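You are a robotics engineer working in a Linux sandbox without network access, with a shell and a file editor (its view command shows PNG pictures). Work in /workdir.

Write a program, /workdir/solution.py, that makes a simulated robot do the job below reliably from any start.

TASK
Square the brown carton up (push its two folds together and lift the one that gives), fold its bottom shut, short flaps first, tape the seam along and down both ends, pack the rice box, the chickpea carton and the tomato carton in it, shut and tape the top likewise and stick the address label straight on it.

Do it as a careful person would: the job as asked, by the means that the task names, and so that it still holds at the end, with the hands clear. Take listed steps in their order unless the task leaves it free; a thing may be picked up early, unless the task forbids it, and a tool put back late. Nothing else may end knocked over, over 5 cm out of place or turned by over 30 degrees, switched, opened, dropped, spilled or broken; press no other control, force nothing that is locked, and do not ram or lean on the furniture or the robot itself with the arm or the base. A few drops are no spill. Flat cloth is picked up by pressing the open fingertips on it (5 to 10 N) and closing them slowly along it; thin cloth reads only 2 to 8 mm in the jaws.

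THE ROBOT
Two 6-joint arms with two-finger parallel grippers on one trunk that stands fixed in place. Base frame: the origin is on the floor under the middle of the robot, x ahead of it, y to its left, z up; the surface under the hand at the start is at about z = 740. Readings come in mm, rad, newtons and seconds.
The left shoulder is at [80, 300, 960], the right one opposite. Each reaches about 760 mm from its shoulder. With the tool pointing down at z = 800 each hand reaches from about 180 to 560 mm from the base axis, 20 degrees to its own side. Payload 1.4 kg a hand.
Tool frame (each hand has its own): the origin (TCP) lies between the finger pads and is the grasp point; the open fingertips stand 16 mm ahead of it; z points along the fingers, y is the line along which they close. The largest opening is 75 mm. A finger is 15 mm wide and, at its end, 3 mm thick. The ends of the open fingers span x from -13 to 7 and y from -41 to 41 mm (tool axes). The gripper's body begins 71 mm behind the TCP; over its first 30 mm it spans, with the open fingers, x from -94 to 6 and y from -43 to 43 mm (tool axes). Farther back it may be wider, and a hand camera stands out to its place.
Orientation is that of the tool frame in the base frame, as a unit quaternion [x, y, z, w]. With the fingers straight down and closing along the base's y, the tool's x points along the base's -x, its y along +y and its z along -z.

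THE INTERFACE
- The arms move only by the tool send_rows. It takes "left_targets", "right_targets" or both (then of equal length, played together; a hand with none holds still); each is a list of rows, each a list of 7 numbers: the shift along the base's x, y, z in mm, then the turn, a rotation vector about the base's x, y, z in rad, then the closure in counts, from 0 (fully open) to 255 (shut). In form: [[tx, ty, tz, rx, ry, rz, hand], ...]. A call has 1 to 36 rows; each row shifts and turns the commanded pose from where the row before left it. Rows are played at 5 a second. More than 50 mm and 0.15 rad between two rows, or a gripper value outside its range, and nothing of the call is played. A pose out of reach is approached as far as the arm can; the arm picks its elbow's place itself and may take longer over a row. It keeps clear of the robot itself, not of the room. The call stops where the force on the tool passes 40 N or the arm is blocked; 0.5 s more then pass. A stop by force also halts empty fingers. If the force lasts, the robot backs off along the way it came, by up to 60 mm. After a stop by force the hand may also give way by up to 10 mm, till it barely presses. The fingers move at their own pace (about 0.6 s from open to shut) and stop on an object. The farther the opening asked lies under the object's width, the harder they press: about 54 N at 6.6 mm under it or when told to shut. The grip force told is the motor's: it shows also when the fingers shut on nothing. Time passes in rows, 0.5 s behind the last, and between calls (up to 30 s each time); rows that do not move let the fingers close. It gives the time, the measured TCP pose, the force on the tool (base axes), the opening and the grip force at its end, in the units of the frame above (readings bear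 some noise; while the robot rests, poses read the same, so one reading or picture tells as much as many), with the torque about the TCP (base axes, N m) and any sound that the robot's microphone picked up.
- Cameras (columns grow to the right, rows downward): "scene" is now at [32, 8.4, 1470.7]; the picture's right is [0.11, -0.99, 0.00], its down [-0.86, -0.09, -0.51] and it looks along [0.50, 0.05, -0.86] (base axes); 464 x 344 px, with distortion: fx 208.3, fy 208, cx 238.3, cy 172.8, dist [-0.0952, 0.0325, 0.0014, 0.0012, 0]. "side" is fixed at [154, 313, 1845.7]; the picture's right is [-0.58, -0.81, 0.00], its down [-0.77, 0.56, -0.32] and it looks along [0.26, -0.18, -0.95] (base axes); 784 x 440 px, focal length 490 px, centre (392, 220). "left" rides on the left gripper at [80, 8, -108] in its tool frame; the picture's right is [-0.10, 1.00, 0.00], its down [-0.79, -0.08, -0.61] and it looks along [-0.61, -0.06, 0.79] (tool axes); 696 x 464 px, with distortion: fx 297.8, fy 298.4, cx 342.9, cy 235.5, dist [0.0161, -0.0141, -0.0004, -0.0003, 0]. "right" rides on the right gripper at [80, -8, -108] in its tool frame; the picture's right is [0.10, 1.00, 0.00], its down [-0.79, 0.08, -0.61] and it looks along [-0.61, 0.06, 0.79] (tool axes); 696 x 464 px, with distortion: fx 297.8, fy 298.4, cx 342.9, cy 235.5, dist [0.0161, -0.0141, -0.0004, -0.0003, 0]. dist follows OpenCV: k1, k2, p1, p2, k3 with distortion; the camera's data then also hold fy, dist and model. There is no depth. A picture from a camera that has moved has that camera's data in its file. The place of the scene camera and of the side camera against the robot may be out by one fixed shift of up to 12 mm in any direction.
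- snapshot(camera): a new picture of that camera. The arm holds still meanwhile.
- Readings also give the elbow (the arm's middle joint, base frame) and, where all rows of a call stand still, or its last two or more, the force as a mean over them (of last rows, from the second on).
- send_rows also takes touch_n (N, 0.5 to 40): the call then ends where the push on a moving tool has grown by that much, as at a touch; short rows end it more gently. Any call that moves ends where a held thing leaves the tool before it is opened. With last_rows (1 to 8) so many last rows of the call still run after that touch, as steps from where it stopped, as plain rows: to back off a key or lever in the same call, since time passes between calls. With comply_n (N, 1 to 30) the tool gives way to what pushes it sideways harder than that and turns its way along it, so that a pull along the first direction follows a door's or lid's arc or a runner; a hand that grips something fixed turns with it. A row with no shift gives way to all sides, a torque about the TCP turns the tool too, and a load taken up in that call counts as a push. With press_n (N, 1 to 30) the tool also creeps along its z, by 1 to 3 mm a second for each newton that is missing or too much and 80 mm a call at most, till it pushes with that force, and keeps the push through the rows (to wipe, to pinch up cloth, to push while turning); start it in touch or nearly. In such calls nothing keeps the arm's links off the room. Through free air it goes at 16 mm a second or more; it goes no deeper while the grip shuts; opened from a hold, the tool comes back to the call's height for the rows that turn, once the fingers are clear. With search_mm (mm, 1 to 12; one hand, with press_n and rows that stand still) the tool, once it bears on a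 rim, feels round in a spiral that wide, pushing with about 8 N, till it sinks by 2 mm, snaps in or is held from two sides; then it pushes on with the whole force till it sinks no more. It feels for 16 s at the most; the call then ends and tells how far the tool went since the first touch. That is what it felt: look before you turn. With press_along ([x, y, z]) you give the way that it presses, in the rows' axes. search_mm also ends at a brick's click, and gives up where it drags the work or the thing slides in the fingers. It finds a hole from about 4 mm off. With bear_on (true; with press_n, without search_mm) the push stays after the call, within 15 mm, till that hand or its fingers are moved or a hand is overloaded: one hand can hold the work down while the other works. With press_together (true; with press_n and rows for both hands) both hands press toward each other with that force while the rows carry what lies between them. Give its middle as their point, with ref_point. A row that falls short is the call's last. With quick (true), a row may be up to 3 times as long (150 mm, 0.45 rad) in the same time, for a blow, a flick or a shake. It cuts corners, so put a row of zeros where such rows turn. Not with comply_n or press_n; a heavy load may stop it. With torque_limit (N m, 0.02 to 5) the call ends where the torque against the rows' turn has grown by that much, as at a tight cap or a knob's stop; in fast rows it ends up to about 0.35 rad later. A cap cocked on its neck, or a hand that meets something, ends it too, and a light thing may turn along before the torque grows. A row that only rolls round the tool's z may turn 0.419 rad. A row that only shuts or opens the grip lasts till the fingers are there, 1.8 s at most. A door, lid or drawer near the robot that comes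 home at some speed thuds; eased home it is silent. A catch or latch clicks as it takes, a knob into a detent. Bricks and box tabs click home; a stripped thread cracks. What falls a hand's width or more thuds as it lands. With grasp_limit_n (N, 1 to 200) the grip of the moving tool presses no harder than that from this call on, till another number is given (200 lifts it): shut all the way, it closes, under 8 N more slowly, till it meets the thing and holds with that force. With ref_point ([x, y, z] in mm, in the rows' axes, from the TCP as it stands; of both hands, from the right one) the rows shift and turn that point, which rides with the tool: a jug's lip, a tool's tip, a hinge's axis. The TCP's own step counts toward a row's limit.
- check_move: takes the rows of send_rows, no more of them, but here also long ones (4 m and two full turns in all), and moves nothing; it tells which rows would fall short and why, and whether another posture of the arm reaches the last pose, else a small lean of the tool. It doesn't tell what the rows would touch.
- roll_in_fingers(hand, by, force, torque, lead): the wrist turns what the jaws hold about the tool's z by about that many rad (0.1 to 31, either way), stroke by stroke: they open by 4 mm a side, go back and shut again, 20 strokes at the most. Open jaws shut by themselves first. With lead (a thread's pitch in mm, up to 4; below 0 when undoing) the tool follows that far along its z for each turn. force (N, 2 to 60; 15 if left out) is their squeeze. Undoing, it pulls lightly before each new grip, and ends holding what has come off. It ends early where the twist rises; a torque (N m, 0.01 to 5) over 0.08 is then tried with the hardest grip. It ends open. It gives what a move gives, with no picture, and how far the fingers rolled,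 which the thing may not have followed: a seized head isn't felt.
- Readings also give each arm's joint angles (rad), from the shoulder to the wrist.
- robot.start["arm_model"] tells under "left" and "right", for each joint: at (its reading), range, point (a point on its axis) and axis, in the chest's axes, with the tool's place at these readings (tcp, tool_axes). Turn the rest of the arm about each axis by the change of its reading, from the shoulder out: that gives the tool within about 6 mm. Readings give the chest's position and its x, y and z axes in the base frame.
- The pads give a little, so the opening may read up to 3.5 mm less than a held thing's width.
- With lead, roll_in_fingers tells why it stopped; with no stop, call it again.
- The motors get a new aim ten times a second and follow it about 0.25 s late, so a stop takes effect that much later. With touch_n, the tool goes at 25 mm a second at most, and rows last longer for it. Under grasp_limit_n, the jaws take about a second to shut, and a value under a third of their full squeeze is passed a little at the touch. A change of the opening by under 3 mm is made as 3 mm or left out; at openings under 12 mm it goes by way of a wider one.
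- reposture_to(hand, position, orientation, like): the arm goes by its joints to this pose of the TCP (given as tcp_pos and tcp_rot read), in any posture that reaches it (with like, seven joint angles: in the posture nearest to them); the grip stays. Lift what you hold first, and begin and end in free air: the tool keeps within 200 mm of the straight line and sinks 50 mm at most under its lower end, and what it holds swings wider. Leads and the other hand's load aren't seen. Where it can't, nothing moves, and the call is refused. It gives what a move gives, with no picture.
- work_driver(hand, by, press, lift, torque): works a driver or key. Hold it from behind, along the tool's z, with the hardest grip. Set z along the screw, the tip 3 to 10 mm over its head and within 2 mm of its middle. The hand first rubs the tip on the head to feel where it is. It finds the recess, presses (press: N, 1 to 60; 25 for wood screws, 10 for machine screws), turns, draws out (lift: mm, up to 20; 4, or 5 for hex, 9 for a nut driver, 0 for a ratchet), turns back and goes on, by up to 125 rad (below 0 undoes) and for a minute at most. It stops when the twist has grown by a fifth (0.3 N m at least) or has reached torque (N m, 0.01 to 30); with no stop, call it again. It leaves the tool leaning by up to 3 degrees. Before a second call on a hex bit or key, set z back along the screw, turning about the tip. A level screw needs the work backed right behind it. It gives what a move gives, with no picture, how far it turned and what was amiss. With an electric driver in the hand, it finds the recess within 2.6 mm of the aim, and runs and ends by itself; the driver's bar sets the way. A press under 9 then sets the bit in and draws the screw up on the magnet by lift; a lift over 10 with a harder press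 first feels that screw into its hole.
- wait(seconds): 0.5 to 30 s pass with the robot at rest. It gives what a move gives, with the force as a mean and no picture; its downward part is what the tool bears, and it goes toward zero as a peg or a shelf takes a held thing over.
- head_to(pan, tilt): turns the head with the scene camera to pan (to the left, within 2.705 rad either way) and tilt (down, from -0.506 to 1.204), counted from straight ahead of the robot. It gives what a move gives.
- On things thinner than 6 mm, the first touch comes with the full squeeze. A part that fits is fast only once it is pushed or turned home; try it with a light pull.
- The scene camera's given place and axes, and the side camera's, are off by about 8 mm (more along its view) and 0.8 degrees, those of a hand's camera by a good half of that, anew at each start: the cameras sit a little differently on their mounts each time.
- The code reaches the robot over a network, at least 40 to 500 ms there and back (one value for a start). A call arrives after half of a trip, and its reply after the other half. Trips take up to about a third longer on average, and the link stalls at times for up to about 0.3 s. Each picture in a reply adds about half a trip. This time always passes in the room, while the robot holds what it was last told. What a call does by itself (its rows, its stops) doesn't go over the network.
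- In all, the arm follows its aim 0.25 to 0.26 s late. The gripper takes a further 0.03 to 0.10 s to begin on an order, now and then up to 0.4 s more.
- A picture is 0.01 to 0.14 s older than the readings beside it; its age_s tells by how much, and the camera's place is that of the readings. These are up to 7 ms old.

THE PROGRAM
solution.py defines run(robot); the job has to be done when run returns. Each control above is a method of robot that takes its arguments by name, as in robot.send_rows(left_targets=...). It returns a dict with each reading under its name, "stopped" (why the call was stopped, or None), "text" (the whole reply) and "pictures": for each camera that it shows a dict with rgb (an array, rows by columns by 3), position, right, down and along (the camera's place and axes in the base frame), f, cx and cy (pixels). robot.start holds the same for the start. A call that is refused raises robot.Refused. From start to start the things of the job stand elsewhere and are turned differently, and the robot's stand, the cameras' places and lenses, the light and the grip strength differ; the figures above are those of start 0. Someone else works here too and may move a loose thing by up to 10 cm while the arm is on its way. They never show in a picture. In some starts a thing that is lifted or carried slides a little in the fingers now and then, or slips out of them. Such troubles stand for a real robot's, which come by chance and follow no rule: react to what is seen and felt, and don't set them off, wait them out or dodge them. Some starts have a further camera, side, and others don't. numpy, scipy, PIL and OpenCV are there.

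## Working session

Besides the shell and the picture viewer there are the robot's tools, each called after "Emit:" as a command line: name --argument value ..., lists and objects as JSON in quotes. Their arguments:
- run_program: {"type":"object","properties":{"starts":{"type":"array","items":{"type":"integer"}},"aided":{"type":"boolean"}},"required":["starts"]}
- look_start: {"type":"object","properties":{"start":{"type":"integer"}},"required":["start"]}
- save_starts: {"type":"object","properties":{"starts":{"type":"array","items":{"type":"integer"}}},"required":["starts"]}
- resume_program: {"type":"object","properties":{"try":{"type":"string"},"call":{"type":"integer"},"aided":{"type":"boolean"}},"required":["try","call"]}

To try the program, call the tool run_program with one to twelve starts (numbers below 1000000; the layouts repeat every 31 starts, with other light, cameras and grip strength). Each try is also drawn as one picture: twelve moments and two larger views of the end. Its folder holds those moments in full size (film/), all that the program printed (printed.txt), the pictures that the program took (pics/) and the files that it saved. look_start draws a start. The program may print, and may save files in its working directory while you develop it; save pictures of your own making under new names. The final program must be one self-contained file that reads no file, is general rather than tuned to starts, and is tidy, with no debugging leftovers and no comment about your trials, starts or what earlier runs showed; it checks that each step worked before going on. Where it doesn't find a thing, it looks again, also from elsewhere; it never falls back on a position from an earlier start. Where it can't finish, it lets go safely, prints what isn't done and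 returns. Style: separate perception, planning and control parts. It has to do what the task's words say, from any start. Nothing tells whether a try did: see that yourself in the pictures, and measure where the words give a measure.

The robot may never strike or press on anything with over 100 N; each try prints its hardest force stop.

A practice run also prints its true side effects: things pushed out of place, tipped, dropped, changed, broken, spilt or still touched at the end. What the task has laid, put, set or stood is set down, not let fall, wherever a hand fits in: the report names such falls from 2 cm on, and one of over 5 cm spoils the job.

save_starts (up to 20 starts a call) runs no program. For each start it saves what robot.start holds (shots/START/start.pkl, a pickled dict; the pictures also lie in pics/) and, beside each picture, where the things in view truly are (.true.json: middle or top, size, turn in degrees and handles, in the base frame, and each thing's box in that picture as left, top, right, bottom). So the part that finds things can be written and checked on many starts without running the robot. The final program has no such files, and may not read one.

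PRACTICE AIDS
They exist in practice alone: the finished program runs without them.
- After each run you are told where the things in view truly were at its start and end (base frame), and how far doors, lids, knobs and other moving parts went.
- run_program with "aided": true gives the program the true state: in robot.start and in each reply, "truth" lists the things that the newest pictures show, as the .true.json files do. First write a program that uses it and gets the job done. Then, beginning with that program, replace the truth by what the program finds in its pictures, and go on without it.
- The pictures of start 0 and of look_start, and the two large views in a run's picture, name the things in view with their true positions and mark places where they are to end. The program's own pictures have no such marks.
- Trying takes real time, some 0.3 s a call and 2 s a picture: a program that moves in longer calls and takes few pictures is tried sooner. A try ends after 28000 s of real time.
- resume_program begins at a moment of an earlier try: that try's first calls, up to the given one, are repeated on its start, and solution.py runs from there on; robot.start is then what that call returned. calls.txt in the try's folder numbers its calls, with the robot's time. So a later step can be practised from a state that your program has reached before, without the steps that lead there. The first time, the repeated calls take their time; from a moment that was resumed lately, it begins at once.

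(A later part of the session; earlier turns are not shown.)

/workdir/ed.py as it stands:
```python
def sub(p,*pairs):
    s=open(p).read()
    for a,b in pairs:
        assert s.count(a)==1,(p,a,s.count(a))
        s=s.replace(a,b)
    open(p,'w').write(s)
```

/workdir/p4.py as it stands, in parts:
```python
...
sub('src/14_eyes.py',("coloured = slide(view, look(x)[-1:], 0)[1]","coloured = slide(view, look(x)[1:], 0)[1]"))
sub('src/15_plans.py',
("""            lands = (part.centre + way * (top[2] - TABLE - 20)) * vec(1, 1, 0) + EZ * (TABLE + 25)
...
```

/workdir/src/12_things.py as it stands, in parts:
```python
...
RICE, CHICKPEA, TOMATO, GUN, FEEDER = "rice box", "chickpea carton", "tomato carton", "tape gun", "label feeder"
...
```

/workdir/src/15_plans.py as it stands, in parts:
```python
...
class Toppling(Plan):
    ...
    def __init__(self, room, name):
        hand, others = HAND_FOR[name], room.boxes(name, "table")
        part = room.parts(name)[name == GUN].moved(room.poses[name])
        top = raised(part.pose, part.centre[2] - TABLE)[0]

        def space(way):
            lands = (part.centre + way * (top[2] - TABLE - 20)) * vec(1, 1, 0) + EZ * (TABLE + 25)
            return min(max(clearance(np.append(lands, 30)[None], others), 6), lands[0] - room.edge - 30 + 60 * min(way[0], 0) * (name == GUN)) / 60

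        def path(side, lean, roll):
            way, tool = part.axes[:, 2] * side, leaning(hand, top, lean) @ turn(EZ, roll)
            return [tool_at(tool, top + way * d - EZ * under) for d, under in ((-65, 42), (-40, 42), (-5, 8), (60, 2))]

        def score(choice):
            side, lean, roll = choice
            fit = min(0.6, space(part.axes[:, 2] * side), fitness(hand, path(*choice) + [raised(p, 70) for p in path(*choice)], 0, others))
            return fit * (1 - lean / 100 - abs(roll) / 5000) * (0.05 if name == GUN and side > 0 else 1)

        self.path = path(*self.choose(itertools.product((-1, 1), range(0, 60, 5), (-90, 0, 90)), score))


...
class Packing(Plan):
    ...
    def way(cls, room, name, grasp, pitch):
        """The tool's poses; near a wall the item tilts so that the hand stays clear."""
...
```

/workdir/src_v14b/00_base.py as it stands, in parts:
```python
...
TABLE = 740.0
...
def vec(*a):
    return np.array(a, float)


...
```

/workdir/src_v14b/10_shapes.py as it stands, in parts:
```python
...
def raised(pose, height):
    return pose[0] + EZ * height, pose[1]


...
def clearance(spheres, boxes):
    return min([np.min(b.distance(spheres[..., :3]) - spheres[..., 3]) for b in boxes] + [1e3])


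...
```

View /workdir/v/a.png

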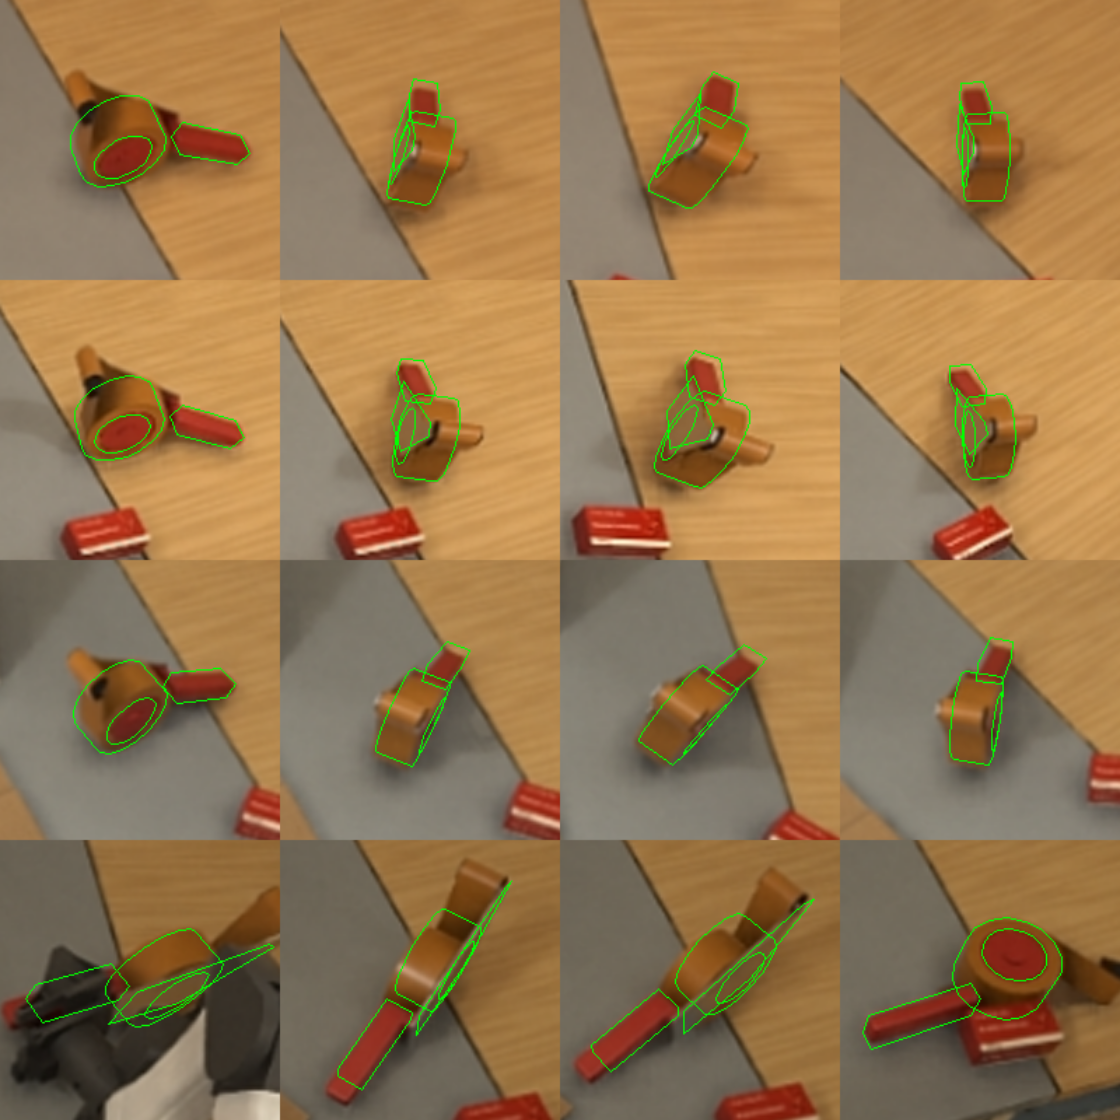

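```bash
cd /workdir && python3 - <<'E'
from ed import sub
sub('src/15_plans.py',("""        top = raised(part.pose, part.centre[2] - TABLE)[0]
""","""        top = raised(part.pose, part.centre[2] - TABLE)[0] - part.axes[:, 0] * vec(14, 14, 0) * (name == GUN)
"""),("""            return min(max(clearance(np.append(lands, 30)[None], others), 6), lands[0] - room.edge - 30 + 60 * min(way[0], 0) * (name == GUN)) / 60
""","""            free = clearance(np.append(lands, part.half[1] + 2)[None], others)
            return min(max(free, 6), lands[0] - room.edge - 30 + 60 * min(way[0], 0) * (name == GUN)) / 60
"""))
E
(timeout 100 python3 t3.py | cut -c1-150 | head -44) & ./dryall.sh 5; wait; ./clean.sh
```

```text
423 sign ('upend', 0.0, array([-1. , -1.4, -0.8, -0.9, -0.8, -1.2])) 0.0
423 none ('upend', 0.0, array([-1. , -1.4, -0.8, -0.9, -0.8, -1.2])) 0.0
430 sign ('topple', 0.259, 'plate') 0.0
430 none ('topple', 0.259, 'plate') 0.1
420 sign ('lying', [np.float64(-2.48), np.float64(-4.19), np.float64(-6.02), np.float64(-0.91), np.float64(-2.42), np.float64(-2.41), np.float64(-1.12
420 none ('lying', [np.float64(-2.48), np.float64(-4.19), np.float64(-6.02), np.float64(-0.91), np.float64(-2.42), np.float64(-2.41), np.float64(-1.12
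420b sign ('lying', [np.float64(-6.38), np.float64(-8.27), np.float64(-10.26), np.float64(-4.58), np.float64(-6.32), np.float64(-6.29), np.float64(-4.
420b none ('lying', [np.float64(-6.38), np.float64(-8.27), np.float64(-10.26), np.float64(-4.58), np.float64(-6.32), np.float64(-6.29), np.float64(-4.
420c sign ('upend', 0.0, array([-7.9, -9.8, -6.2, -7.7, -6.3, -9.1])) 0.0
420c none ('upend', 0.0, array([-7.9, -9.8, -6.2, -7.7, -6.3, -9.1])) 0.0
420d sign ('topple', np.float64(0.051), 'plate') 0.1
420d none ('topple', np.float64(0.051), 'plate') 0.1
419 sign ('lying', [np.float64(-7.25), np.float64(-9.58), np.float64(-11.94), np.float64(-4.96), np.float64(-7.2), np.float64(-7.15), np.float64(-5.29
419 none ('lying', [np.float64(-7.25), np.float64(-9.58), np.float64(-11.94), np.float64(-4.96), np.float64(-7.2), np.float64(-7.15), np.float64(-5.29
221 sign ('topple', np.float64(-0.014), 'face') 0.1
221 none ('topple', 0.349, 'plate') 0.1
366 sign ('topple', 0.055, 'plate') 0.1
366 none ('topple', 0.42, 'plate') 0.2
249 sign ('lying', [1.0, 1.0, np.float64(0.99), np.float64(0.5), np.float64(-2.77), np.float64(-2.8), np.float64(-3.1)], np.float64(0.44)) 0.2
249 none ('lying', [1.0, 1.0, np.float64(0.99), np.float64(0.5), np.float64(-2.77), np.float64(-2.8), np.float64(-3.1)], np.float64(0.47)) 0.5
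332 sign ('topple', 0.499, 'plate') 0.1
332 none ('topple', 0.499, 'plate') 0.2
371 sign ('lying', [np.float64(-6.24), np.float64(-7.6), np.float64(-9.11), np.float64(-5.03), np.float64(-6.18), np.float64(-6.18), np.float64(-5.18)
371 none ('lying', [np.float64(-6.24), np.float64(-7.6), np.float64(-9.11), np.float64(-5.03), np.float64(-6.18), np.float64(-6.18), np.float64(-5.18)
13 25 35 1 23 46 26 
(480, -480, 62) 230 1.0 0.42 (array([ 563., -550.,  793.]), -150) 0.9
(480, -480, 62) 360 1.0 0.69 (array([ 583., -590.,  793.]), -150) 1.1
(480, -480, 62) 230 1.0 0.42 (array([ 563., -550.,  793.]), -150) 0.9
(480, -480, 62) 360 1.0 0.69 (array([ 583., -590.,  793.]), -150) 1.1
(450, -550, 20) 230 1.0 0.36 (array([ 566., -559.,  793.]), -120) 1.9
(450, -550, 20) 360 1.0 0.45 (array([ 566., -599.,  793.]), -120) 1.3
(450, -550, 20) 230 1.0 0.36 (array([ 566., -559.,  793.]), -120) 1.8
(450, -550, 20) 360 1.0 0.45 (array([ 566., -599.,  793.]), -120) 1.3
(430, -450, -30) 230 0.6 0.39 (array([ 530., -417.,  793.]), -60) 0.5
(430, -450, -30) 360 0.27 0.43 (array([ 608., -511.,  793.]), -105) 1.0
(430, -450, -30) 230 0.6 0.39 (array([ 530., -417.,  793.]), -60) 0.5
(430, -450, -30) 360 0.27 0.43 (array([ 608., -511.,  793.]), -105) 1.1
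(400, -600, 150) 230 0.83 0.42 (array([ 409., -708.,  793.]), 165) 0.3
(400, -600, 150) 360 0.83 0.42 (array([ 497., -662.,  793.]), -180) 0.3
(400, -600, 150) 230 0.83 0.42 (array([ 409., -708.,  793.]), 165) 0.3
(400, -600, 150) 360 0.83 0.42 (array([ 497., -662.,  793.]), -180) 0.3
(450, -420, -120) 230 1.0 0.42 (array([ 563., -550.,  793.]), -150) 0.4
(450, -420, -120) 360 1.0 0.69 (array([ 606., -539.,  793.]), -120) 0.5
(450, -420, -120) 230 1.0 0.42 (array([ 563., -550.,  793.]), -150) 0.4
5 step ['16'] ['276'] ['[472. -25.  90.]'] moves 1 []  []
```

Emit:
run_program --starts '[434,435,436,437,438,439,440,442,443,452]'

```text
start 434: the program ran to its end; ended at 1260 s after 569 calls; force stops 0; side effects: none; picture: runs/108_start434/film.png
truly, at the start (base frame, mm): brown carton middle [349.0, 141.0, 742.0], turned -77.0 degrees; rice box middle [352.0, 550.0, 760.0], turned -122.0 degrees; brown carton inside top [306.0, 131.0, 828.0], turned -77.0 degrees; chickpea carton middle [375.0, 377.0, 761.0], turned -141.0 degrees; tomato carton middle [418.0, -387.0, 759.0], turned 99.0 degrees; address label middle [545.0, 368.0, 815.0], turned -123.0 degrees; brown carton back bottom flap middle [295.0, -46.0, 752.0], turned to 0.0 degrees (shut 90.0, open 0.0); brown carton back wall middle [386.0, -25.0, 752.0], turned to 178.0 degrees (shut 90.0, open 0.0); brown carton left bottom flap middle [254.0, 155.0, 749.0], turned to 0.0 degrees (shut 90.0, open 0.0); brown carton left wall middle [342.0, 175.0, 749.0], turned to 2.0 degrees (shut 90.0, open 0.0); brown carton front bottom flap middle [258.0, 120.0, 742.0], turned to 0.0 degrees (shut 90.0, open 0.0); brown carton left top flap middle [429.0, 194.0, 749.0], turned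 to 0.0 degrees (shut 90.0, open 0.0); brown carton back top flap middle [478.0, -5.0, 752.0], turned to 0.0 degrees (shut 90.0, open 0.0); brown carton front top flap middle [441.0, 161.0, 742.0], turned to 0.0 degrees (shut 90.0, open 0.0); label feeder middle [566.0, 353.0, 777.0], turned -123.0 degrees; red tape gun middle [491.0, -219.0, 769.0], turned 7.0 degrees
truly, at the end (base frame, mm): rice box middle [503.0, -20.0, 767.0], turned 90.0 degrees; brown carton inside top [458.0, 31.0, 748.0], turned -90.0 degrees; chickpea carton middle [417.0, -24.0, 768.0], turned 88.0 degrees; tomato carton middle [463.0, -17.0, 807.0], turned -86.0 degrees; address label middle [422.0, 22.0, 845.0], turned -179.0 degrees
truly, parts that move: brown carton back bottom flap turns from 90 (shut) to 0 (open) degrees: 0 at the start, 0 to 90.4 on the way, 90 at the end; brown carton back wall turns from 90 (shut) to 0 (open) degrees: 178 at the start, 45 to 178 on the way, 92.3 at the end; brown carton left bottom flap turns from 90 (shut) to 0 (open) degrees: 0 at the start, 0 to 172 on the way, 89.7 at the end; brown carton left wall turns from 90 (shut) to 0 (open) degrees: 2 at the start, 2 to 135 on the way, 87.7 at the end; brown carton front bottom flap turns from 90 (shut) to 0 (open) degrees: 0 at the start, -2.3 to 90.4 on the way, 90 at the end; brown carton left top flap turns from 90 (shut) to 0 (open) degrees: 0 at the start, -98.2 to 171.4 on the way, 93.4 at the end; brown carton back top flap turns from 90 (shut) to 0 (open) degrees: 0 at the start, -2.6 to 90.3 on the way, 89.9 at the end; brown carton front top flap turns from 90 (shut) to 0 (open) degrees: 0 at the start, -0.8 to 90.3 on the way, 90.1 at the end

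start 435: the program ran to its end; ended at 1392 s after 662 calls; force stops 0; side effects: none; picture: runs/108_start435/film.png
truly, at the start (base frame, mm): brown carton middle [352.0, 139.0, 742.0], turned -68.0 degrees; rice box middle [414.0, 442.0, 760.0], turned 145.0 degrees; brown carton inside top [311.0, 122.0, 828.0], turned -68.0 degrees; chickpea carton middle [274.0, 347.0, 761.0], turned 90.0 degrees; tomato carton middle [396.0, -405.0, 759.0], turned -32.0 degrees; address label middle [552.0, 356.0, 815.0], turned -106.0 degrees; brown carton back bottom flap middle [330.0, -54.0, 752.0], turned to 0.0 degrees (shut 90.0, open 0.0); brown carton front bottom flap middle [265.0, 103.0, 742.0], turned to 0.0 degrees (shut 90.0, open 0.0); brown carton back wall middle [416.0, -18.0, 752.0], turned to 178.0 degrees (shut 90.0, open 0.0); brown carton left bottom flap middle [256.0, 137.0, 749.0], turned to 0.0 degrees (shut 90.0, open 0.0); brown carton left wall middle [339.0, 172.0, 749.0], turned to 2.0 degrees (shut 90.0, open 0.0); brown carton back top flap middle [503.0, 17.0, 752.0], turned to 0.0 degrees (shut 90.0, open 0.0); brown carton front top flap middle [439.0, 175.0, 742.0], turned to 0.0 degrees (shut 90.0, open 0.0); brown carton left top flap middle [422.0, 206.0, 749.0], turned to 0.0 degrees (shut 90.0, open 0.0); red tape gun middle [515.0, -240.0, 769.0], turned -9.0 degrees
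truly, at the end (base frame, mm): rice box middle [499.0, -49.0, 767.0], turned 87.0 degrees; brown carton inside top [458.0, -2.0, 748.0], turned -92.0 degrees; chickpea carton middle [418.0, -49.0, 768.0], turned -91.0 degrees; tomato carton middle [462.0, -44.0, 807.0], turned 90.0 degrees; address label middle [423.0, -4.0, 845.0], turned 179.0 degrees
truly, parts that move: brown carton back bottom flap turns from 90 (shut) to 0 (open) degrees: 0 at the start, 0 to 90.4 on the way, 90 at the end; brown carton front bottom flap turns from 90 (shut) to 0 (open) degrees: 0 at the start, -0.5 to 90.4 on the way, 90 at the end; brown carton back wall turns from 90 (shut) to 0 (open) degrees: 178 at the start, 45 to 178 on the way, 92.2 at the end; brown carton left bottom flap turns from 90 (shut) to 0 (open) degrees: 0 at the start, 0 to 172 on the way, 89.7 at the end; brown carton left wall turns from 90 (shut) to 0 (open) degrees: 2 at the start, 2 to 135 on the way, 87.8 at the end; brown carton back top flap turns from 90 (shut) to 0 (open) degrees: 0 at the start, 0 to 90.3 on the way, 90 at the end; brown carton front top flap turns from 90 (shut) to 0 (open) degrees: 0 at the start, -1.6 to 90.3 on the way, 90.1 at the end; brown carton left top flap turns from 90 (shut) to 0 (open) degrees: 0 at the start, -99.3 to 172 on the way, 94.6 at the end

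start 436: the program ran to its end; ended at 1133 s after 546 calls; force stops 0; side effects: none; picture: runs/108_start436/film.png
truly, at the start (base frame, mm): brown carton middle [475.0, 154.0, 742.0], turned -92.0 degrees; rice box middle [379.0, 538.0, 760.0], turned -77.0 degrees; brown carton inside top [431.0, 155.0, 828.0], turned -92.0 degrees; chickpea carton middle [364.0, 338.0, 761.0], turned -162.0 degrees; tomato carton middle [433.0, -401.0, 759.0], turned -43.0 degrees; address label middle [528.0, 469.0, 815.0], turned -87.0 degrees; brown carton back bottom flap middle [374.0, -12.0, 752.0], turned to 0.0 degrees (shut 90.0, open 0.0); brown carton left bottom flap middle [387.0, 192.0, 749.0], turned to 0.0 degrees (shut 90.0, open 0.0); brown carton back wall middle [468.0, -16.0, 752.0], turned to 178.0 degrees (shut 90.0, open 0.0); brown carton front bottom flap middle [381.0, 158.0, 742.0], turned to 0.0 degrees (shut 90.0, open 0.0); brown carton left wall middle [477.0, 189.0, 749.0], turned to 2.0 degrees (shut 90.0, open 0.0); red tape gun middle [466.0, -206.0, 769.0], turned 2.0 degrees; brown carton back top flap middle [562.0, -20.0, 752.0], turned to 0.0 degrees (shut 90.0, open 0.0); label feeder middle [554.0, 471.0, 777.0], turned -87.0 degrees; brown carton left top flap middle [567.0, 185.0, 749.0], turned to 0.0 degrees (shut 90.0, open 0.0); brown carton front top flap middle [569.0, 150.0, 742.0], turned to 0.0 degrees (shut 90.0, open 0.0)
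truly, at the end (base frame, mm): rice box middle [497.0, -10.0, 767.0], turned 89.0 degrees; brown carton inside top [458.0, 31.0, 748.0], turned -92.0 degrees; chickpea carton middle [418.0, -1.0, 768.0], turned 88.0 degrees; tomato carton middle [458.0, -29.0, 807.0], turned 87.0 degrees; address label middle [433.0, 22.0, 845.0], turned -178.0 degrees
truly, parts that move: brown carton back bottom flap turns from 90 (shut) to 0 (open) degrees: 0 at the start, -2.5 to 90.5 on the way, 90 at the end; brown carton left bottom flap turns from 90 (shut) to 0 (open) degrees: 0 at the start, 0 to 172 on the way, 89.7 at the end; brown carton back wall turns from 90 (shut) to 0 (open) degrees: 178 at the start, 45 to 178 on the way, 92.2 at the end; brown carton front bottom flap turns from 90 (shut) to 0 (open) degrees: 0 at the start, 0 to 90.4 on the way, 90 at the end; brown carton left wall turns from 90 (shut) to 0 (open) degrees: 2 at the start, 2 to 135 on the way, 87.8 at the end; brown carton back top flap turns from 90 (shut) to 0 (open) degrees: 0 at the start, 0 to 90.3 on the way, 90.1 at the end; brown carton left top flap turns from 90 (shut) to 0 (open) degrees: 0 at the start, -104.3 to 172 on the way, 95.4 at the end; brown carton front top flap turns from 90 (shut) to 0 (open) degrees: 0 at the start, -3.3 to 90.3 on the way, 90.1 at the end

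start 437: the program ran to its end; ended at 1144 s after 573 calls; force stops 0; side effects: none; picture: runs/108_start437/film.png
truly, at the start (base frame, mm): brown carton middle [481.0, 167.0, 742.0], turned -76.0 degrees; rice box middle [457.0, 514.0, 760.0], turned -101.0 degrees; brown carton inside top [438.0, 156.0, 828.0], turned -76.0 degrees; chickpea carton middle [455.0, 362.0, 761.0], turned 11.0 degrees; tomato carton middle [554.0, -406.0, 759.0], turned 161.0 degrees; address label middle [583.0, 406.0, 815.0], turned -94.0 degrees; brown carton left bottom flap middle [385.0, 179.0, 749.0], turned to 0.0 degrees (shut 90.0, open 0.0); brown carton front bottom flap middle [390.0, 144.0, 742.0], turned to 0.0 degrees (shut 90.0, open 0.0); brown carton back bottom flap middle [432.0, -21.0, 752.0], turned to 0.0 degrees (shut 90.0, open 0.0); brown carton left wall middle [472.0, 201.0, 749.0], turned to 2.0 degrees (shut 90.0, open 0.0); brown carton right bottom flap middle [445.0, -54.0, 745.0], turned to -0.0 degrees (shut 90.0, open 0.0); brown carton left top flap middle [559.0, 224.0, 749.0], turned to 0.0 degrees (shut 90.0, open 0.0); brown carton back wall middle [523.0, 3.0, 752.0], turned to 178.0 degrees (shut 90.0, open 0.0); brown carton front top flap middle [572.0, 191.0, 742.0], turned to 0.0 degrees (shut 90.0, open 0.0); label feeder middle [609.0, 404.0, 777.0], turned -94.0 degrees; brown carton back top flap middle [614.0, 26.0, 752.0], turned to 0.0 degrees (shut 90.0, open 0.0)
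truly, at the end (base frame, mm): rice box middle [500.0, -54.0, 767.0], turned 87.0 degrees; brown carton inside top [458.0, -5.0, 748.0], turned -92.0 degrees; chickpea carton middle [419.0, -47.0, 768.0], turned -91.0 degrees; tomato carton middle [457.0, -52.0, 807.0], turned -94.0 degrees; address label middle [424.0, -11.0, 845.0], turned 179.0 degrees
truly, parts that move: brown carton left bottom flap turns from 90 (shut) to 0 (open) degrees: 0 at the start, 0 to 172 on the way, 89.7 at the end; brown carton front bottom flap turns from 90 (shut) to 0 (open) degrees: 0 at the start, -0.7 to 90.4 on the way, 90 at the end; brown carton back bottom flap turns from 90 (shut) to 0 (open) degrees: 0 at the start, -0.5 to 90.4 on the way, 90 at the end; brown carton left wall turns from 90 (shut) to 0 (open) degrees: 2 at the start, 2 to 135 on the way, 87.9 at the end; brown carton right bottom flap turns from 90 (shut) to 0 (open) degrees: -0 at the start, -0 to 172 on the way, 89.7 at the end; brown carton left top flap turns from 90 (shut) to 0 (open) degrees: 0 at the start, -102.7 to 172 on the way, 94.9 at the end; brown carton back wall turns from 90 (shut) to 0 (open) degrees: 178 at the start, 45 to 178 on the way, 92.1 at the end; brown carton front top flap turns from 90 (shut) to 0 (open) degrees: 0 at the start, -2.6 to 90.3 on the way, 90.1 at the end

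start 438: the program ran to its end; ended at 1377 s after 583 calls; force stops 0; side effects: none; picture: runs/108_start438/film.png
truly, at the start (base frame, mm): brown carton middle [465.0, 107.0, 742.0], turned -90.0 degrees; rice box middle [395.0, 490.0, 760.0], turned 48.0 degrees; brown carton inside top [420.0, 107.0, 828.0], turned -90.0 degrees; chickpea carton middle [453.0, 309.0, 761.0], turned -15.0 degrees; tomato carton middle [433.0, -404.0, 759.0], turned -91.0 degrees; address label middle [570.0, 358.0, 815.0], turned -90.0 degrees; brown carton back bottom flap middle [371.0, -62.0, 752.0], turned to 0.0 degrees (shut 90.0, open 0.0); brown carton front bottom flap middle [371.0, 107.0, 742.0], turned to 0.0 degrees (shut 90.0, open 0.0); brown carton left bottom flap middle [375.0, 143.0, 749.0], turned to 0.0 degrees (shut 90.0, open 0.0); brown carton back wall middle [465.0, -62.0, 752.0], turned to 178.0 degrees (shut 90.0, open 0.0); brown carton left wall middle [465.0, 143.0, 749.0], turned to 2.0 degrees (shut 90.0, open 0.0); brown carton back top flap middle [559.0, -62.0, 752.0], turned to 0.0 degrees (shut 90.0, open 0.0); brown carton front top flap middle [559.0, 107.0, 742.0], turned to 0.0 degrees (shut 90.0, open 0.0); brown carton left top flap middle [555.0, 143.0, 749.0], turned to 0.0 degrees (shut 90.0, open 0.0); red tape gun middle [494.0, -277.0, 769.0], turned 0.0 degrees
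truly, at the end (base frame, mm): brown carton middle [548.0, -24.0, 792.0], turned -90.0 degrees; rice box middle [504.0, -67.0, 767.0], turned -94.0 degrees; brown carton inside top [461.0, -24.0, 748.0], turned -90.0 degrees; chickpea carton middle [421.0, -68.0, 768.0], turned -92.0 degrees; tomato carton middle [463.0, -78.0, 807.0], turned 92.0 degrees; address label middle [570.0, 358.0, 815.0], turned -90.0 degrees
truly, parts that move: brown carton back bottom flap turns from 90 (shut) to 0 (open) degrees: 0 at the start, 0 to 90.5 on the way, 90 at the end; brown carton front bottom flap turns from 90 (shut) to 0 (open) degrees: 0 at the start, -2 to 90.4 on the way, 90 at the end; brown carton left bottom flap turns from 90 (shut) to 0 (open) degrees: 0 at the start, 0 to 172 on the way, 89.7 at the end; brown carton back wall turns from 90 (shut) to 0 (open) degrees: 178 at the start, 45 to 178 on the way, 92.3 at the end; brown carton left wall turns from 90 (shut) to 0 (open) degrees: 2 at the start, 2 to 135 on the way, 87.7 at the end; brown carton back top flap turns from 90 (shut) to 0 (open) degrees: 0 at the start, -1.5 to 90.3 on the way, 90.1 at the end; brown carton front top flap turns from 90 (shut) to 0 (open) degrees: 0 at the start, -1 to 90.3 on the way, 90.2 at the end; brown carton left top flap turns from 90 (shut) to 0 (open) degrees: 0 at the start, -106.4 to 172 on the way, 95.2 at the end
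Not done: tape the top; stick the label on (the tape gun is not to be seen).
Not done: put the tape gun back (the tape gun is not to be seen).

start 439: the program ran to its end; ended at 1190 s after 550 calls; force stops 0; side effects: none; picture: runs/108_start439/film.png
truly, at the start (base frame, mm): brown carton middle [442.0, -9.0, 742.0], turned -84.0 degrees; rice box middle [426.0, 395.0, 760.0], turned -98.0 degrees; brown carton inside top [397.0, -14.0, 828.0], turned -84.0 degrees; chickpea carton middle [429.0, 188.0, 761.0], turned -163.0 degrees; tomato carton middle [405.0, -550.0, 759.0], turned 141.0 degrees; address label middle [659.0, 227.0, 815.0], turned -99.0 degrees; brown carton back bottom flap middle [367.0, -188.0, 752.0], turned to 0.0 degrees (shut 90.0, open 0.0); brown carton left bottom flap middle [348.0, 16.0, 749.0], turned to 0.0 degrees (shut 90.0, open 0.0); brown carton front bottom flap middle [348.0, -19.0, 742.0], turned to 0.0 degrees (shut 90.0, open 0.0); brown carton left wall middle [438.0, 26.0, 749.0], turned to 2.0 degrees (shut 90.0, open 0.0); brown carton back wall middle [460.0, -178.0, 752.0], turned to 178.0 degrees (shut 90.0, open 0.0); brown carton left top flap middle [527.0, 36.0, 749.0], turned to 0.0 degrees (shut 90.0, open 0.0); brown carton back top flap middle [553.0, -167.0, 752.0], turned to 0.0 degrees (shut 90.0, open 0.0); brown carton front top flap middle [535.0, 2.0, 742.0], turned to 0.0 degrees (shut 90.0, open 0.0); red tape gun middle [504.0, -390.0, 769.0], turned 12.0 degrees; label feeder middle [684.0, 223.0, 777.0], turned -99.0 degrees
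truly, at the end (base frame, mm): rice box middle [509.0, -145.0, 767.0], turned 92.0 degrees; brown carton inside top [464.0, -112.0, 748.0], turned -86.0 degrees; chickpea carton middle [435.0, -152.0, 768.0], turned 96.0 degrees; tomato carton middle [472.0, -160.0, 807.0], turned -84.0 degrees; address label middle [437.0, -119.0, 845.0], turned -176.0 degrees
truly, parts that move: brown carton back bottom flap turns from 90 (shut) to 0 (open) degrees: 0 at the start, -1.6 to 90.4 on the way, 90 at the end; brown carton left bottom flap turns from 90 (shut) to 0 (open) degrees: 0 at the start, 0 to 172 on the way, 90.1 at the end; brown carton front bottom flap turns from 90 (shut) to 0 (open) degrees: 0 at the start, -0.4 to 90.5 on the way, 90 at the end; brown carton left wall turns from 90 (shut) to 0 (open) degrees: 2 at the start, 2 to 135 on the way, 87.8 at the end; brown carton back wall turns from 90 (shut) to 0 (open) degrees: 178 at the start, 45 to 178 on the way, 92.2 at the end; brown carton left top flap turns from 90 (shut) to 0 (open) degrees: 0 at the start, -106.1 to 172 on the way, 95.7 at the end; brown carton back top flap turns from 90 (shut) to 0 (open) degrees: 0 at the start, -1.8 to 90.3 on the way, 90.1 at the end; brown carton front top flap turns from 90 (shut) to 0 (open) degrees: 0 at the start, -4.6 to 90.3 on the way, 90.1 at the end

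start 440: the program ran to its end; ended at 738 s after 387 calls; force stops 0; side effects: kit chickpeas on the floor; picture: runs/108_start440/film.png
truly, at the start (base frame, mm): brown carton middle [447.0, 113.0, 742.0], turned -77.0 degrees; rice box middle [458.0, 475.0, 760.0], turned -9.0 degrees; brown carton inside top [404.0, 104.0, 828.0], turned -77.0 degrees; chickpea carton middle [458.0, 344.0, 761.0], turned 64.0 degrees; tomato carton middle [505.0, -454.0, 759.0], turned 26.0 degrees; address label middle [680.0, 339.0, 815.0], turned -105.0 degrees; brown carton back bottom flap middle [393.0, -73.0, 752.0], turned to 0.0 degrees (shut 90.0, open 0.0); brown carton front bottom flap middle [356.0, 93.0, 742.0], turned to 0.0 degrees (shut 90.0, open 0.0); brown carton left bottom flap middle [352.0, 128.0, 749.0], turned to 0.0 degrees (shut 90.0, open 0.0); brown carton left wall middle [440.0, 148.0, 749.0], turned to 2.0 degrees (shut 90.0, open 0.0); brown carton back wall middle [484.0, -52.0, 752.0], turned to 178.0 degrees (shut 90.0, open 0.0); brown carton left top flap middle [527.0, 167.0, 749.0], turned to 0.0 degrees (shut 90.0, open 0.0); brown carton front top flap middle [539.0, 134.0, 742.0], turned to 0.0 degrees (shut 90.0, open 0.0); brown carton back top flap middle [576.0, -32.0, 752.0], turned to 0.0 degrees (shut 90.0, open 0.0); label feeder middle [705.0, 332.0, 777.0], turned -105.0 degrees
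truly, at the end (base frame, mm): brown carton middle [514.0, 2.0, 792.0], turned -92.0 degrees; rice box middle [467.0, -28.0, 767.0], turned -90.0 degrees; brown carton inside top [428.0, 5.0, 748.0], turned -92.0 degrees; chickpea carton middle [289.0, 442.0, 28.0], turned 92.0 degrees; tomato carton middle [401.0, -495.0, 759.0], turned 30.0 degrees; address label middle [680.0, 339.0, 815.0], turned -105.0 degrees
truly, parts that move: brown carton back bottom flap turns from 90 (shut) to 0 (open) degrees: 0 at the start, -3.9 to 90.5 on the way, 90.2 at the end; brown carton front bottom flap turns from 90 (shut) to 0 (open) degrees: 0 at the start, 0 to 90.4 on the way, 90.2 at the end; brown carton left bottom flap turns from 90 (shut) to 0 (open) degrees: 0 at the start, 0 to 172 on the way, 89.9 at the end; brown carton left wall turns from 90 (shut) to 0 (open) degrees: 2 at the start, 2 to 135 on the way, 87.7 at the end; brown carton back wall turns from 90 (shut) to 0 (open) degrees: 178 at the start, 45 to 178 on the way, 92.3 at the end; brown carton left top flap turns from 90 (shut) to 0 (open) degrees: 0 at the start, -107.4 to 0 on the way, -54.5 at the end; brown carton front top flap turns from 90 (shut) to 0 (open) degrees: 0 at the start, -4.8 to 1.4 on the way, -0 at the end; brown carton back top flap turns from 90 (shut) to 0 (open) degrees: 0 at the start, 0 to 6.8 on the way, 0.5 at the end
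Not done: pack the chickpea carton; pack the tomato carton; shut the top; tape the top; stick the label on (the chickpea carton is not to be seen).

start 442: the program ran to its end; ended at 802 s after 377 calls; force stops 0; side effects: kit chickpeas on the floor; picture: runs/108_start442/film.png
truly, at the start (base frame, mm): rice box middle [455.0, 478.0, 760.0], turned 22.0 degrees; brown carton inside top [479.0, 119.0, 828.0], turned -90.0 degrees; chickpea carton middle [489.0, 337.0, 761.0], turned -74.0 degrees; tomato carton middle [451.0, -393.0, 759.0], turned 164.0 degrees; address label middle [649.0, 341.0, 815.0], turned -67.0 degrees; brown carton back bottom flap middle [431.0, -52.0, 752.0], turned to 0.0 degrees (shut 90.0, open 0.0); brown carton right bottom flap middle [435.0, -87.0, 745.0], turned to -0.0 degrees (shut 90.0, open 0.0); brown carton front bottom flap middle [430.0, 118.0, 742.0], turned to 0.0 degrees (shut 90.0, open 0.0); brown carton left bottom flap middle [433.0, 153.0, 749.0], turned to 0.0 degrees (shut 90.0, open 0.0); brown carton back wall middle [525.0, -51.0, 752.0], turned to 178.0 degrees (shut 90.0, open 0.0); brown carton left wall middle [523.0, 154.0, 749.0], turned to 2.0 degrees (shut 90.0, open 0.0); brown carton back top flap middle [619.0, -50.0, 752.0], turned to 0.0 degrees (shut 90.0, open 0.0); red tape gun middle [552.0, -242.0, 769.0], turned -4.0 degrees; brown carton front top flap middle [618.0, 120.0, 742.0], turned to 0.0 degrees (shut 90.0, open 0.0); brown carton left top flap middle [613.0, 155.0, 749.0], turned to 0.0 degrees (shut 90.0, open 0.0)
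truly, at the end (base frame, mm): brown carton middle [533.0, -14.0, 792.0], turned -92.0 degrees; rice box middle [494.0, -64.0, 767.0], turned -93.0 degrees; brown carton inside top [446.0, -11.0, 748.0], turned -92.0 degrees; chickpea carton middle [276.0, 444.0, 28.0], turned -91.0 degrees; tomato carton middle [379.0, -473.0, 759.0], turned 166.0 degrees; address label middle [649.0, 341.0, 815.0], turned -67.0 degrees
truly, parts that move: brown carton back bottom flap turns from 90 (shut) to 0 (open) degrees: 0 at the start, 0 to 90.5 on the way, 90.2 at the end; brown carton right bottom flap turns from 90 (shut) to 0 (open) degrees: -0 at the start, -0 to 172 on the way, 89.9 at the end; brown carton front bottom flap turns from 90 (shut) to 0 (open) degrees: 0 at the start, -2.8 to 90.4 on the way, 90.2 at the end; brown carton left bottom flap turns from 90 (shut) to 0 (open) degrees: 0 at the start, 0 to 172 on the way, 89.9 at the end; brown carton back wall turns from 90 (shut) to 0 (open) degrees: 178 at the start, 45 to 178 on the way, 92.2 at the end; brown carton left wall turns from 90 (shut) to 0 (open) degrees: 2 at the start, 2 to 135 on the way, 87.8 at the end; brown carton back top flap turns from 90 (shut) to 0 (open) degrees: 0 at the start, -2.7 to 6 on the way, 1.1 at the end; brown carton front top flap turns from 90 (shut) to 0 (open) degrees: 0 at the start, -1.1 to 5.3 on the way, 0.3 at the end
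Not done: pack the chickpea carton; pack the tomato carton; shut the top; tape the top; stick the label on (the chickpea carton is not to be seen).

start 443: the program ran to its end; ended at 1173 s after 549 calls; force stops 0; side effects: none; picture: runs/108_start443/film.png
truly, at the start (base frame, mm): brown carton middle [501.0, 55.0, 742.0], turned -85.0 degrees; rice box middle [412.0, 443.0, 760.0], turned -109.0 degrees; brown carton inside top [456.0, 51.0, 828.0], turned -85.0 degrees; chickpea carton middle [510.0, 291.0, 761.0], turned -141.0 degrees; tomato carton middle [519.0, -503.0, 759.0], turned -177.0 degrees; address label middle [689.0, 317.0, 815.0], turned -101.0 degrees; brown carton back bottom flap middle [423.0, -123.0, 752.0], turned to 0.0 degrees (shut 90.0, open 0.0); brown carton front bottom flap middle [407.0, 46.0, 742.0], turned to 0.0 degrees (shut 90.0, open 0.0); brown carton left bottom flap middle [408.0, 82.0, 749.0], turned to 0.0 degrees (shut 90.0, open 0.0); brown carton right bottom flap middle [430.0, -158.0, 745.0], turned to -0.0 degrees (shut 90.0, open 0.0); brown carton left wall middle [498.0, 90.0, 749.0], turned to 2.0 degrees (shut 90.0, open 0.0); brown carton back wall middle [516.0, -115.0, 752.0], turned to 178.0 degrees (shut 90.0, open 0.0); brown carton left top flap middle [587.0, 98.0, 749.0], turned to 0.0 degrees (shut 90.0, open 0.0); brown carton front top flap middle [594.0, 63.0, 742.0], turned to 0.0 degrees (shut 90.0, open 0.0); brown carton back top flap middle [609.0, -106.0, 752.0], turned to 0.0 degrees (shut 90.0, open 0.0); label feeder middle [715.0, 312.0, 777.0], turned -101.0 degrees
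truly, at the end (base frame, mm): rice box middle [510.0, -136.0, 767.0], turned 91.0 degrees; chickpea carton middle [436.0, -144.0, 768.0], turned 98.0 degrees; tomato carton middle [477.0, -163.0, 808.0], turned -87.0 degrees; address label middle [443.0, -116.0, 845.0], turned -174.0 degrees
truly, parts that move: brown carton back bottom flap turns from 90 (shut) to 0 (open) degrees: 0 at the start, -2.8 to 90.5 on the way, 90 at the end; brown carton front bottom flap turns from 90 (shut) to 0 (open) degrees: 0 at the start, 0 to 90.5 on the way, 90 at the end; brown carton left bottom flap turns from 90 (shut) to 0 (open) degrees: 0 at the start, 0 to 172 on the way, 89.7 at the end; brown carton right bottom flap turns from 90 (shut) to 0 (open) degrees: -0 at the start, -0 to 172 on the way, 89.7 at the end; brown carton left wall turns from 90 (shut) to 0 (open) degrees: 2 at the start, 2 to 135 on the way, 87.8 at the end; brown carton back wall turns from 90 (shut) to 0 (open) degrees: 178 at the start, 45 to 178 on the way, 92.2 at the end; brown carton left top flap turns from 90 (shut) to 0 (open) degrees: 0 at the start, -109.5 to 172 on the way, 96.2 at the end; brown carton front top flap turns from 90 (shut) to 0 (open) degrees: 0 at the start, -4.9 to 90.3 on the way, 90.2 at the end

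start 452: the program ran to its end; ended at 1312 s after 607 calls; force stops 0; side effects: none; picture: runs/108_start452/film.png
truly, at the start (base frame, mm): brown carton middle [407.0, -79.0, 742.0], turned -65.0 degrees; rice box middle [382.0, 315.0, 760.0], turned 99.0 degrees; brown carton inside top [366.0, -98.0, 828.0], turned -65.0 degrees; chickpea carton middle [462.0, 138.0, 761.0], turned 8.0 degrees; tomato carton middle [414.0, -560.0, 759.0], turned 146.0 degrees; address label middle [504.0, 272.0, 815.0], turned -89.0 degrees; brown carton left wall middle [392.0, -47.0, 749.0], turned to 2.0 degrees (shut 90.0, open 0.0); brown carton left bottom flap middle [310.0, -85.0, 749.0], turned to 0.0 degrees (shut 90.0, open 0.0); brown carton front bottom flap middle [322.0, -119.0, 742.0], turned to 0.0 degrees (shut 90.0, open 0.0); brown carton left top flap middle [473.0, -9.0, 749.0], turned to 0.0 degrees (shut 90.0, open 0.0); brown carton front top flap middle [492.0, -39.0, 742.0], turned to 0.0 degrees (shut 90.0, open 0.0); brown carton back bottom flap middle [394.0, -272.0, 752.0], turned to 0.0 degrees (shut 90.0, open 0.0); label feeder middle [530.0, 273.0, 777.0], turned -89.0 degrees; brown carton back wall middle [479.0, -232.0, 752.0], turned to 178.0 degrees (shut 90.0, open 0.0); brown carton back top flap middle [564.0, -192.0, 752.0], turned to 0.0 degrees (shut 90.0, open 0.0); red tape gun middle [503.0, -429.0, 769.0], turned 1.0 degrees
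truly, at the end (base frame, mm): rice box middle [498.0, -147.0, 767.0], turned -85.0 degrees; brown carton inside top [452.0, -111.0, 748.0], turned -85.0 degrees; chickpea carton middle [420.0, -155.0, 768.0], turned -85.0 degrees; tomato carton middle [462.0, -158.0, 807.0], turned -86.0 degrees; address label middle [421.0, -121.0, 845.0], turned -174.0 degrees
truly, parts that move: brown carton left wall turns from 90 (shut) to 0 (open) degrees: 2 at the start, 2 to 135 on the way, 87.7 at the end; brown carton left bottom flap turns from 90 (shut) to 0 (open) degrees: 0 at the start, 0 to 172 on the way, 89.7 at the end; brown carton front bottom flap turns from 90 (shut) to 0 (open) degrees: 0 at the start, 0 to 90.4 on the way, 90 at the end; brown carton left top flap turns from 90 (shut) to 0 (open) degrees: 0 at the start, -104.7 to 172 on the way, 94.9 at the end; brown carton front top flap turns from 90 (shut) to 0 (open) degrees: 0 at the start, -2.4 to 90.3 on the way, 90 at the end; brown carton back bottom flap turns from 90 (shut) to 0 (open) degrees: 0 at the start, -0.6 to 90.4 on the way, 90 at the end; brown carton back wall turns from 90 (shut) to 0 (open) degrees: 178 at the start, 45 to 178 on the way, 92.3 at the end; brown carton back top flap turns from 90 (shut) to 0 (open) degrees: 0 at the start, -4.7 to 90.3 on the way, 90 at the end
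```

```bash
cd /workdir; for s in 440 442; do echo "### $s"; tail -62 runs/108_start$s/calls.txt | cut -c1-190; done; ls runs/108_start440/pics | tail -22 | grep png | tr '\n' ' '; ls runs/108_start442/pics | tail -22 | grep png| tr '\n' ' '
```

```text
### 440
326 661.6 s send_rows
327 664.2 s send_rows
328 665.0 s send_rows
329 665.1 s snapshot
330 671.3 s send_rows
331 671.4 s snapshot
332 671.6 s snapshot
333 673.5 s head_to
334 673.6 s snapshot
335 675.8 s head_to
336 675.9 s snapshot
337 677.6 s head_to
338 677.8 s snapshot
339 679.6 s head_to
340 679.7 s snapshot
341 681.9 s head_to
342 682.0 s snapshot
343 683.8 s head_to
344 683.9 s snapshot
345 684.1 s snapshot
346 686.0 s head_to
347 686.1 s snapshot
348 688.3 s head_to
349 688.4 s snapshot
350 690.1 s head_to
351 690.2 s snapshot
352 692.1 s head_to
353 692.2 s snapshot
354 694.4 s head_to
355 694.5 s snapshot
356 696.3 s head_to
357 696.4 s snapshot
358 696.7 s snapshot
359 698.5 s head_to
360 698.6 s snapshot
361 700.8 s head_to
362 700.9 s snapshot
363 702.7 s head_to
364 702.8 s snapshot
365 704.6 s head_to
366 704.7 s snapshot
367 706.9 s head_to
368 707.0 s snapshot
369 708.8 s head_to
370 708.9 s snapshot
371 709.1 s snapshot
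372 714.5 s send_rows
373 714.6 s snapshot
374 716.3 s send_rows
375 716.4 s snapshot
376 717.9 s send_rows
377 720.6 s send_rows
378 721.6 s send_rows
379 723.6 s send_rows
380 725.1 s send_rows
381 727.7 s send_rows
382 729.1 s send_rows
383 730.7 s send_rows
384 732.3 s send_rows
385 733.5 s send_rows
386 737.7 s send_rows
387 737.8 s snapshot
### 442
316 711.2 s send_rows
317 714.0 s send_rows
318 715.0 s send_rows
319 715.3 s snapshot
320 721.5 s send_rows
321 721.8 s snapshot
322 722.3 s snapshot
323 724.4 s head_to
324 724.7 s snapshot
325 727.2 s head_to
326 727.5 s snapshot
327 729.6 s head_to
328 729.9 s snapshot
329 731.9 s head_to
330 732.2 s snapshot
331 734.7 s head_to
332 735.0 s snapshot
333 737.1 s head_to
334 737.4 s snapshot
335 738.0 s snapshot
336 740.1 s head_to
337 740.4 s snapshot
338 742.9 s head_to
339 743.2 s snapshot
340 745.3 s head_to
341 745.5 s snapshot
342 747.7 s head_to
343 748.0 s snapshot
344 750.5 s head_to
345 750.8 s snapshot
346 753.0 s head_to
347 753.3 s snapshot
348 753.9 s snapshot
349 755.9 s head_to
350 756.4 s snapshot
351 758.9 s head_to
352 759.2 s snapshot
353 761.3 s head_to
354 761.6 s snapshot
355 763.7 s head_to
356 764.0 s snapshot
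357 766.5 s head_to
358 766.9 s snapshot
359 769.0 s head_to
360 769.3 s snapshot
361 769.8 s snapshot
362 775.0 s send_rows
363 775.3 s snapshot
364 777.4 s send_rows
365 777.6 s snapshot
366 779.2 s send_rows
367 782.3 s send_rows
368 783.5 s send_rows
369 785.7 s send_rows
370 786.9 s send_rows
371 790.3 s send_rows
372 792.0 s send_rows
373 793.3 s send_rows
374 795.1 s send_rows
375 796.5 s send_rows
376 801.1 s send_rows
377 801.5 s snapshot
389_scene.png 391_scene.png 393_scene.png 395_scene.png 397_scene.png 399_scene.png 401_scene.png 402_scene.png 404_right.png 406_right.png 418_scene.png 378_scene.png 380_scene.png 382_scene.png 384_scene.png 386_scene.png 388_scene.png 390_scene.png 391_scene.png 393_right.png 395_right.png 407_scene.png 
```

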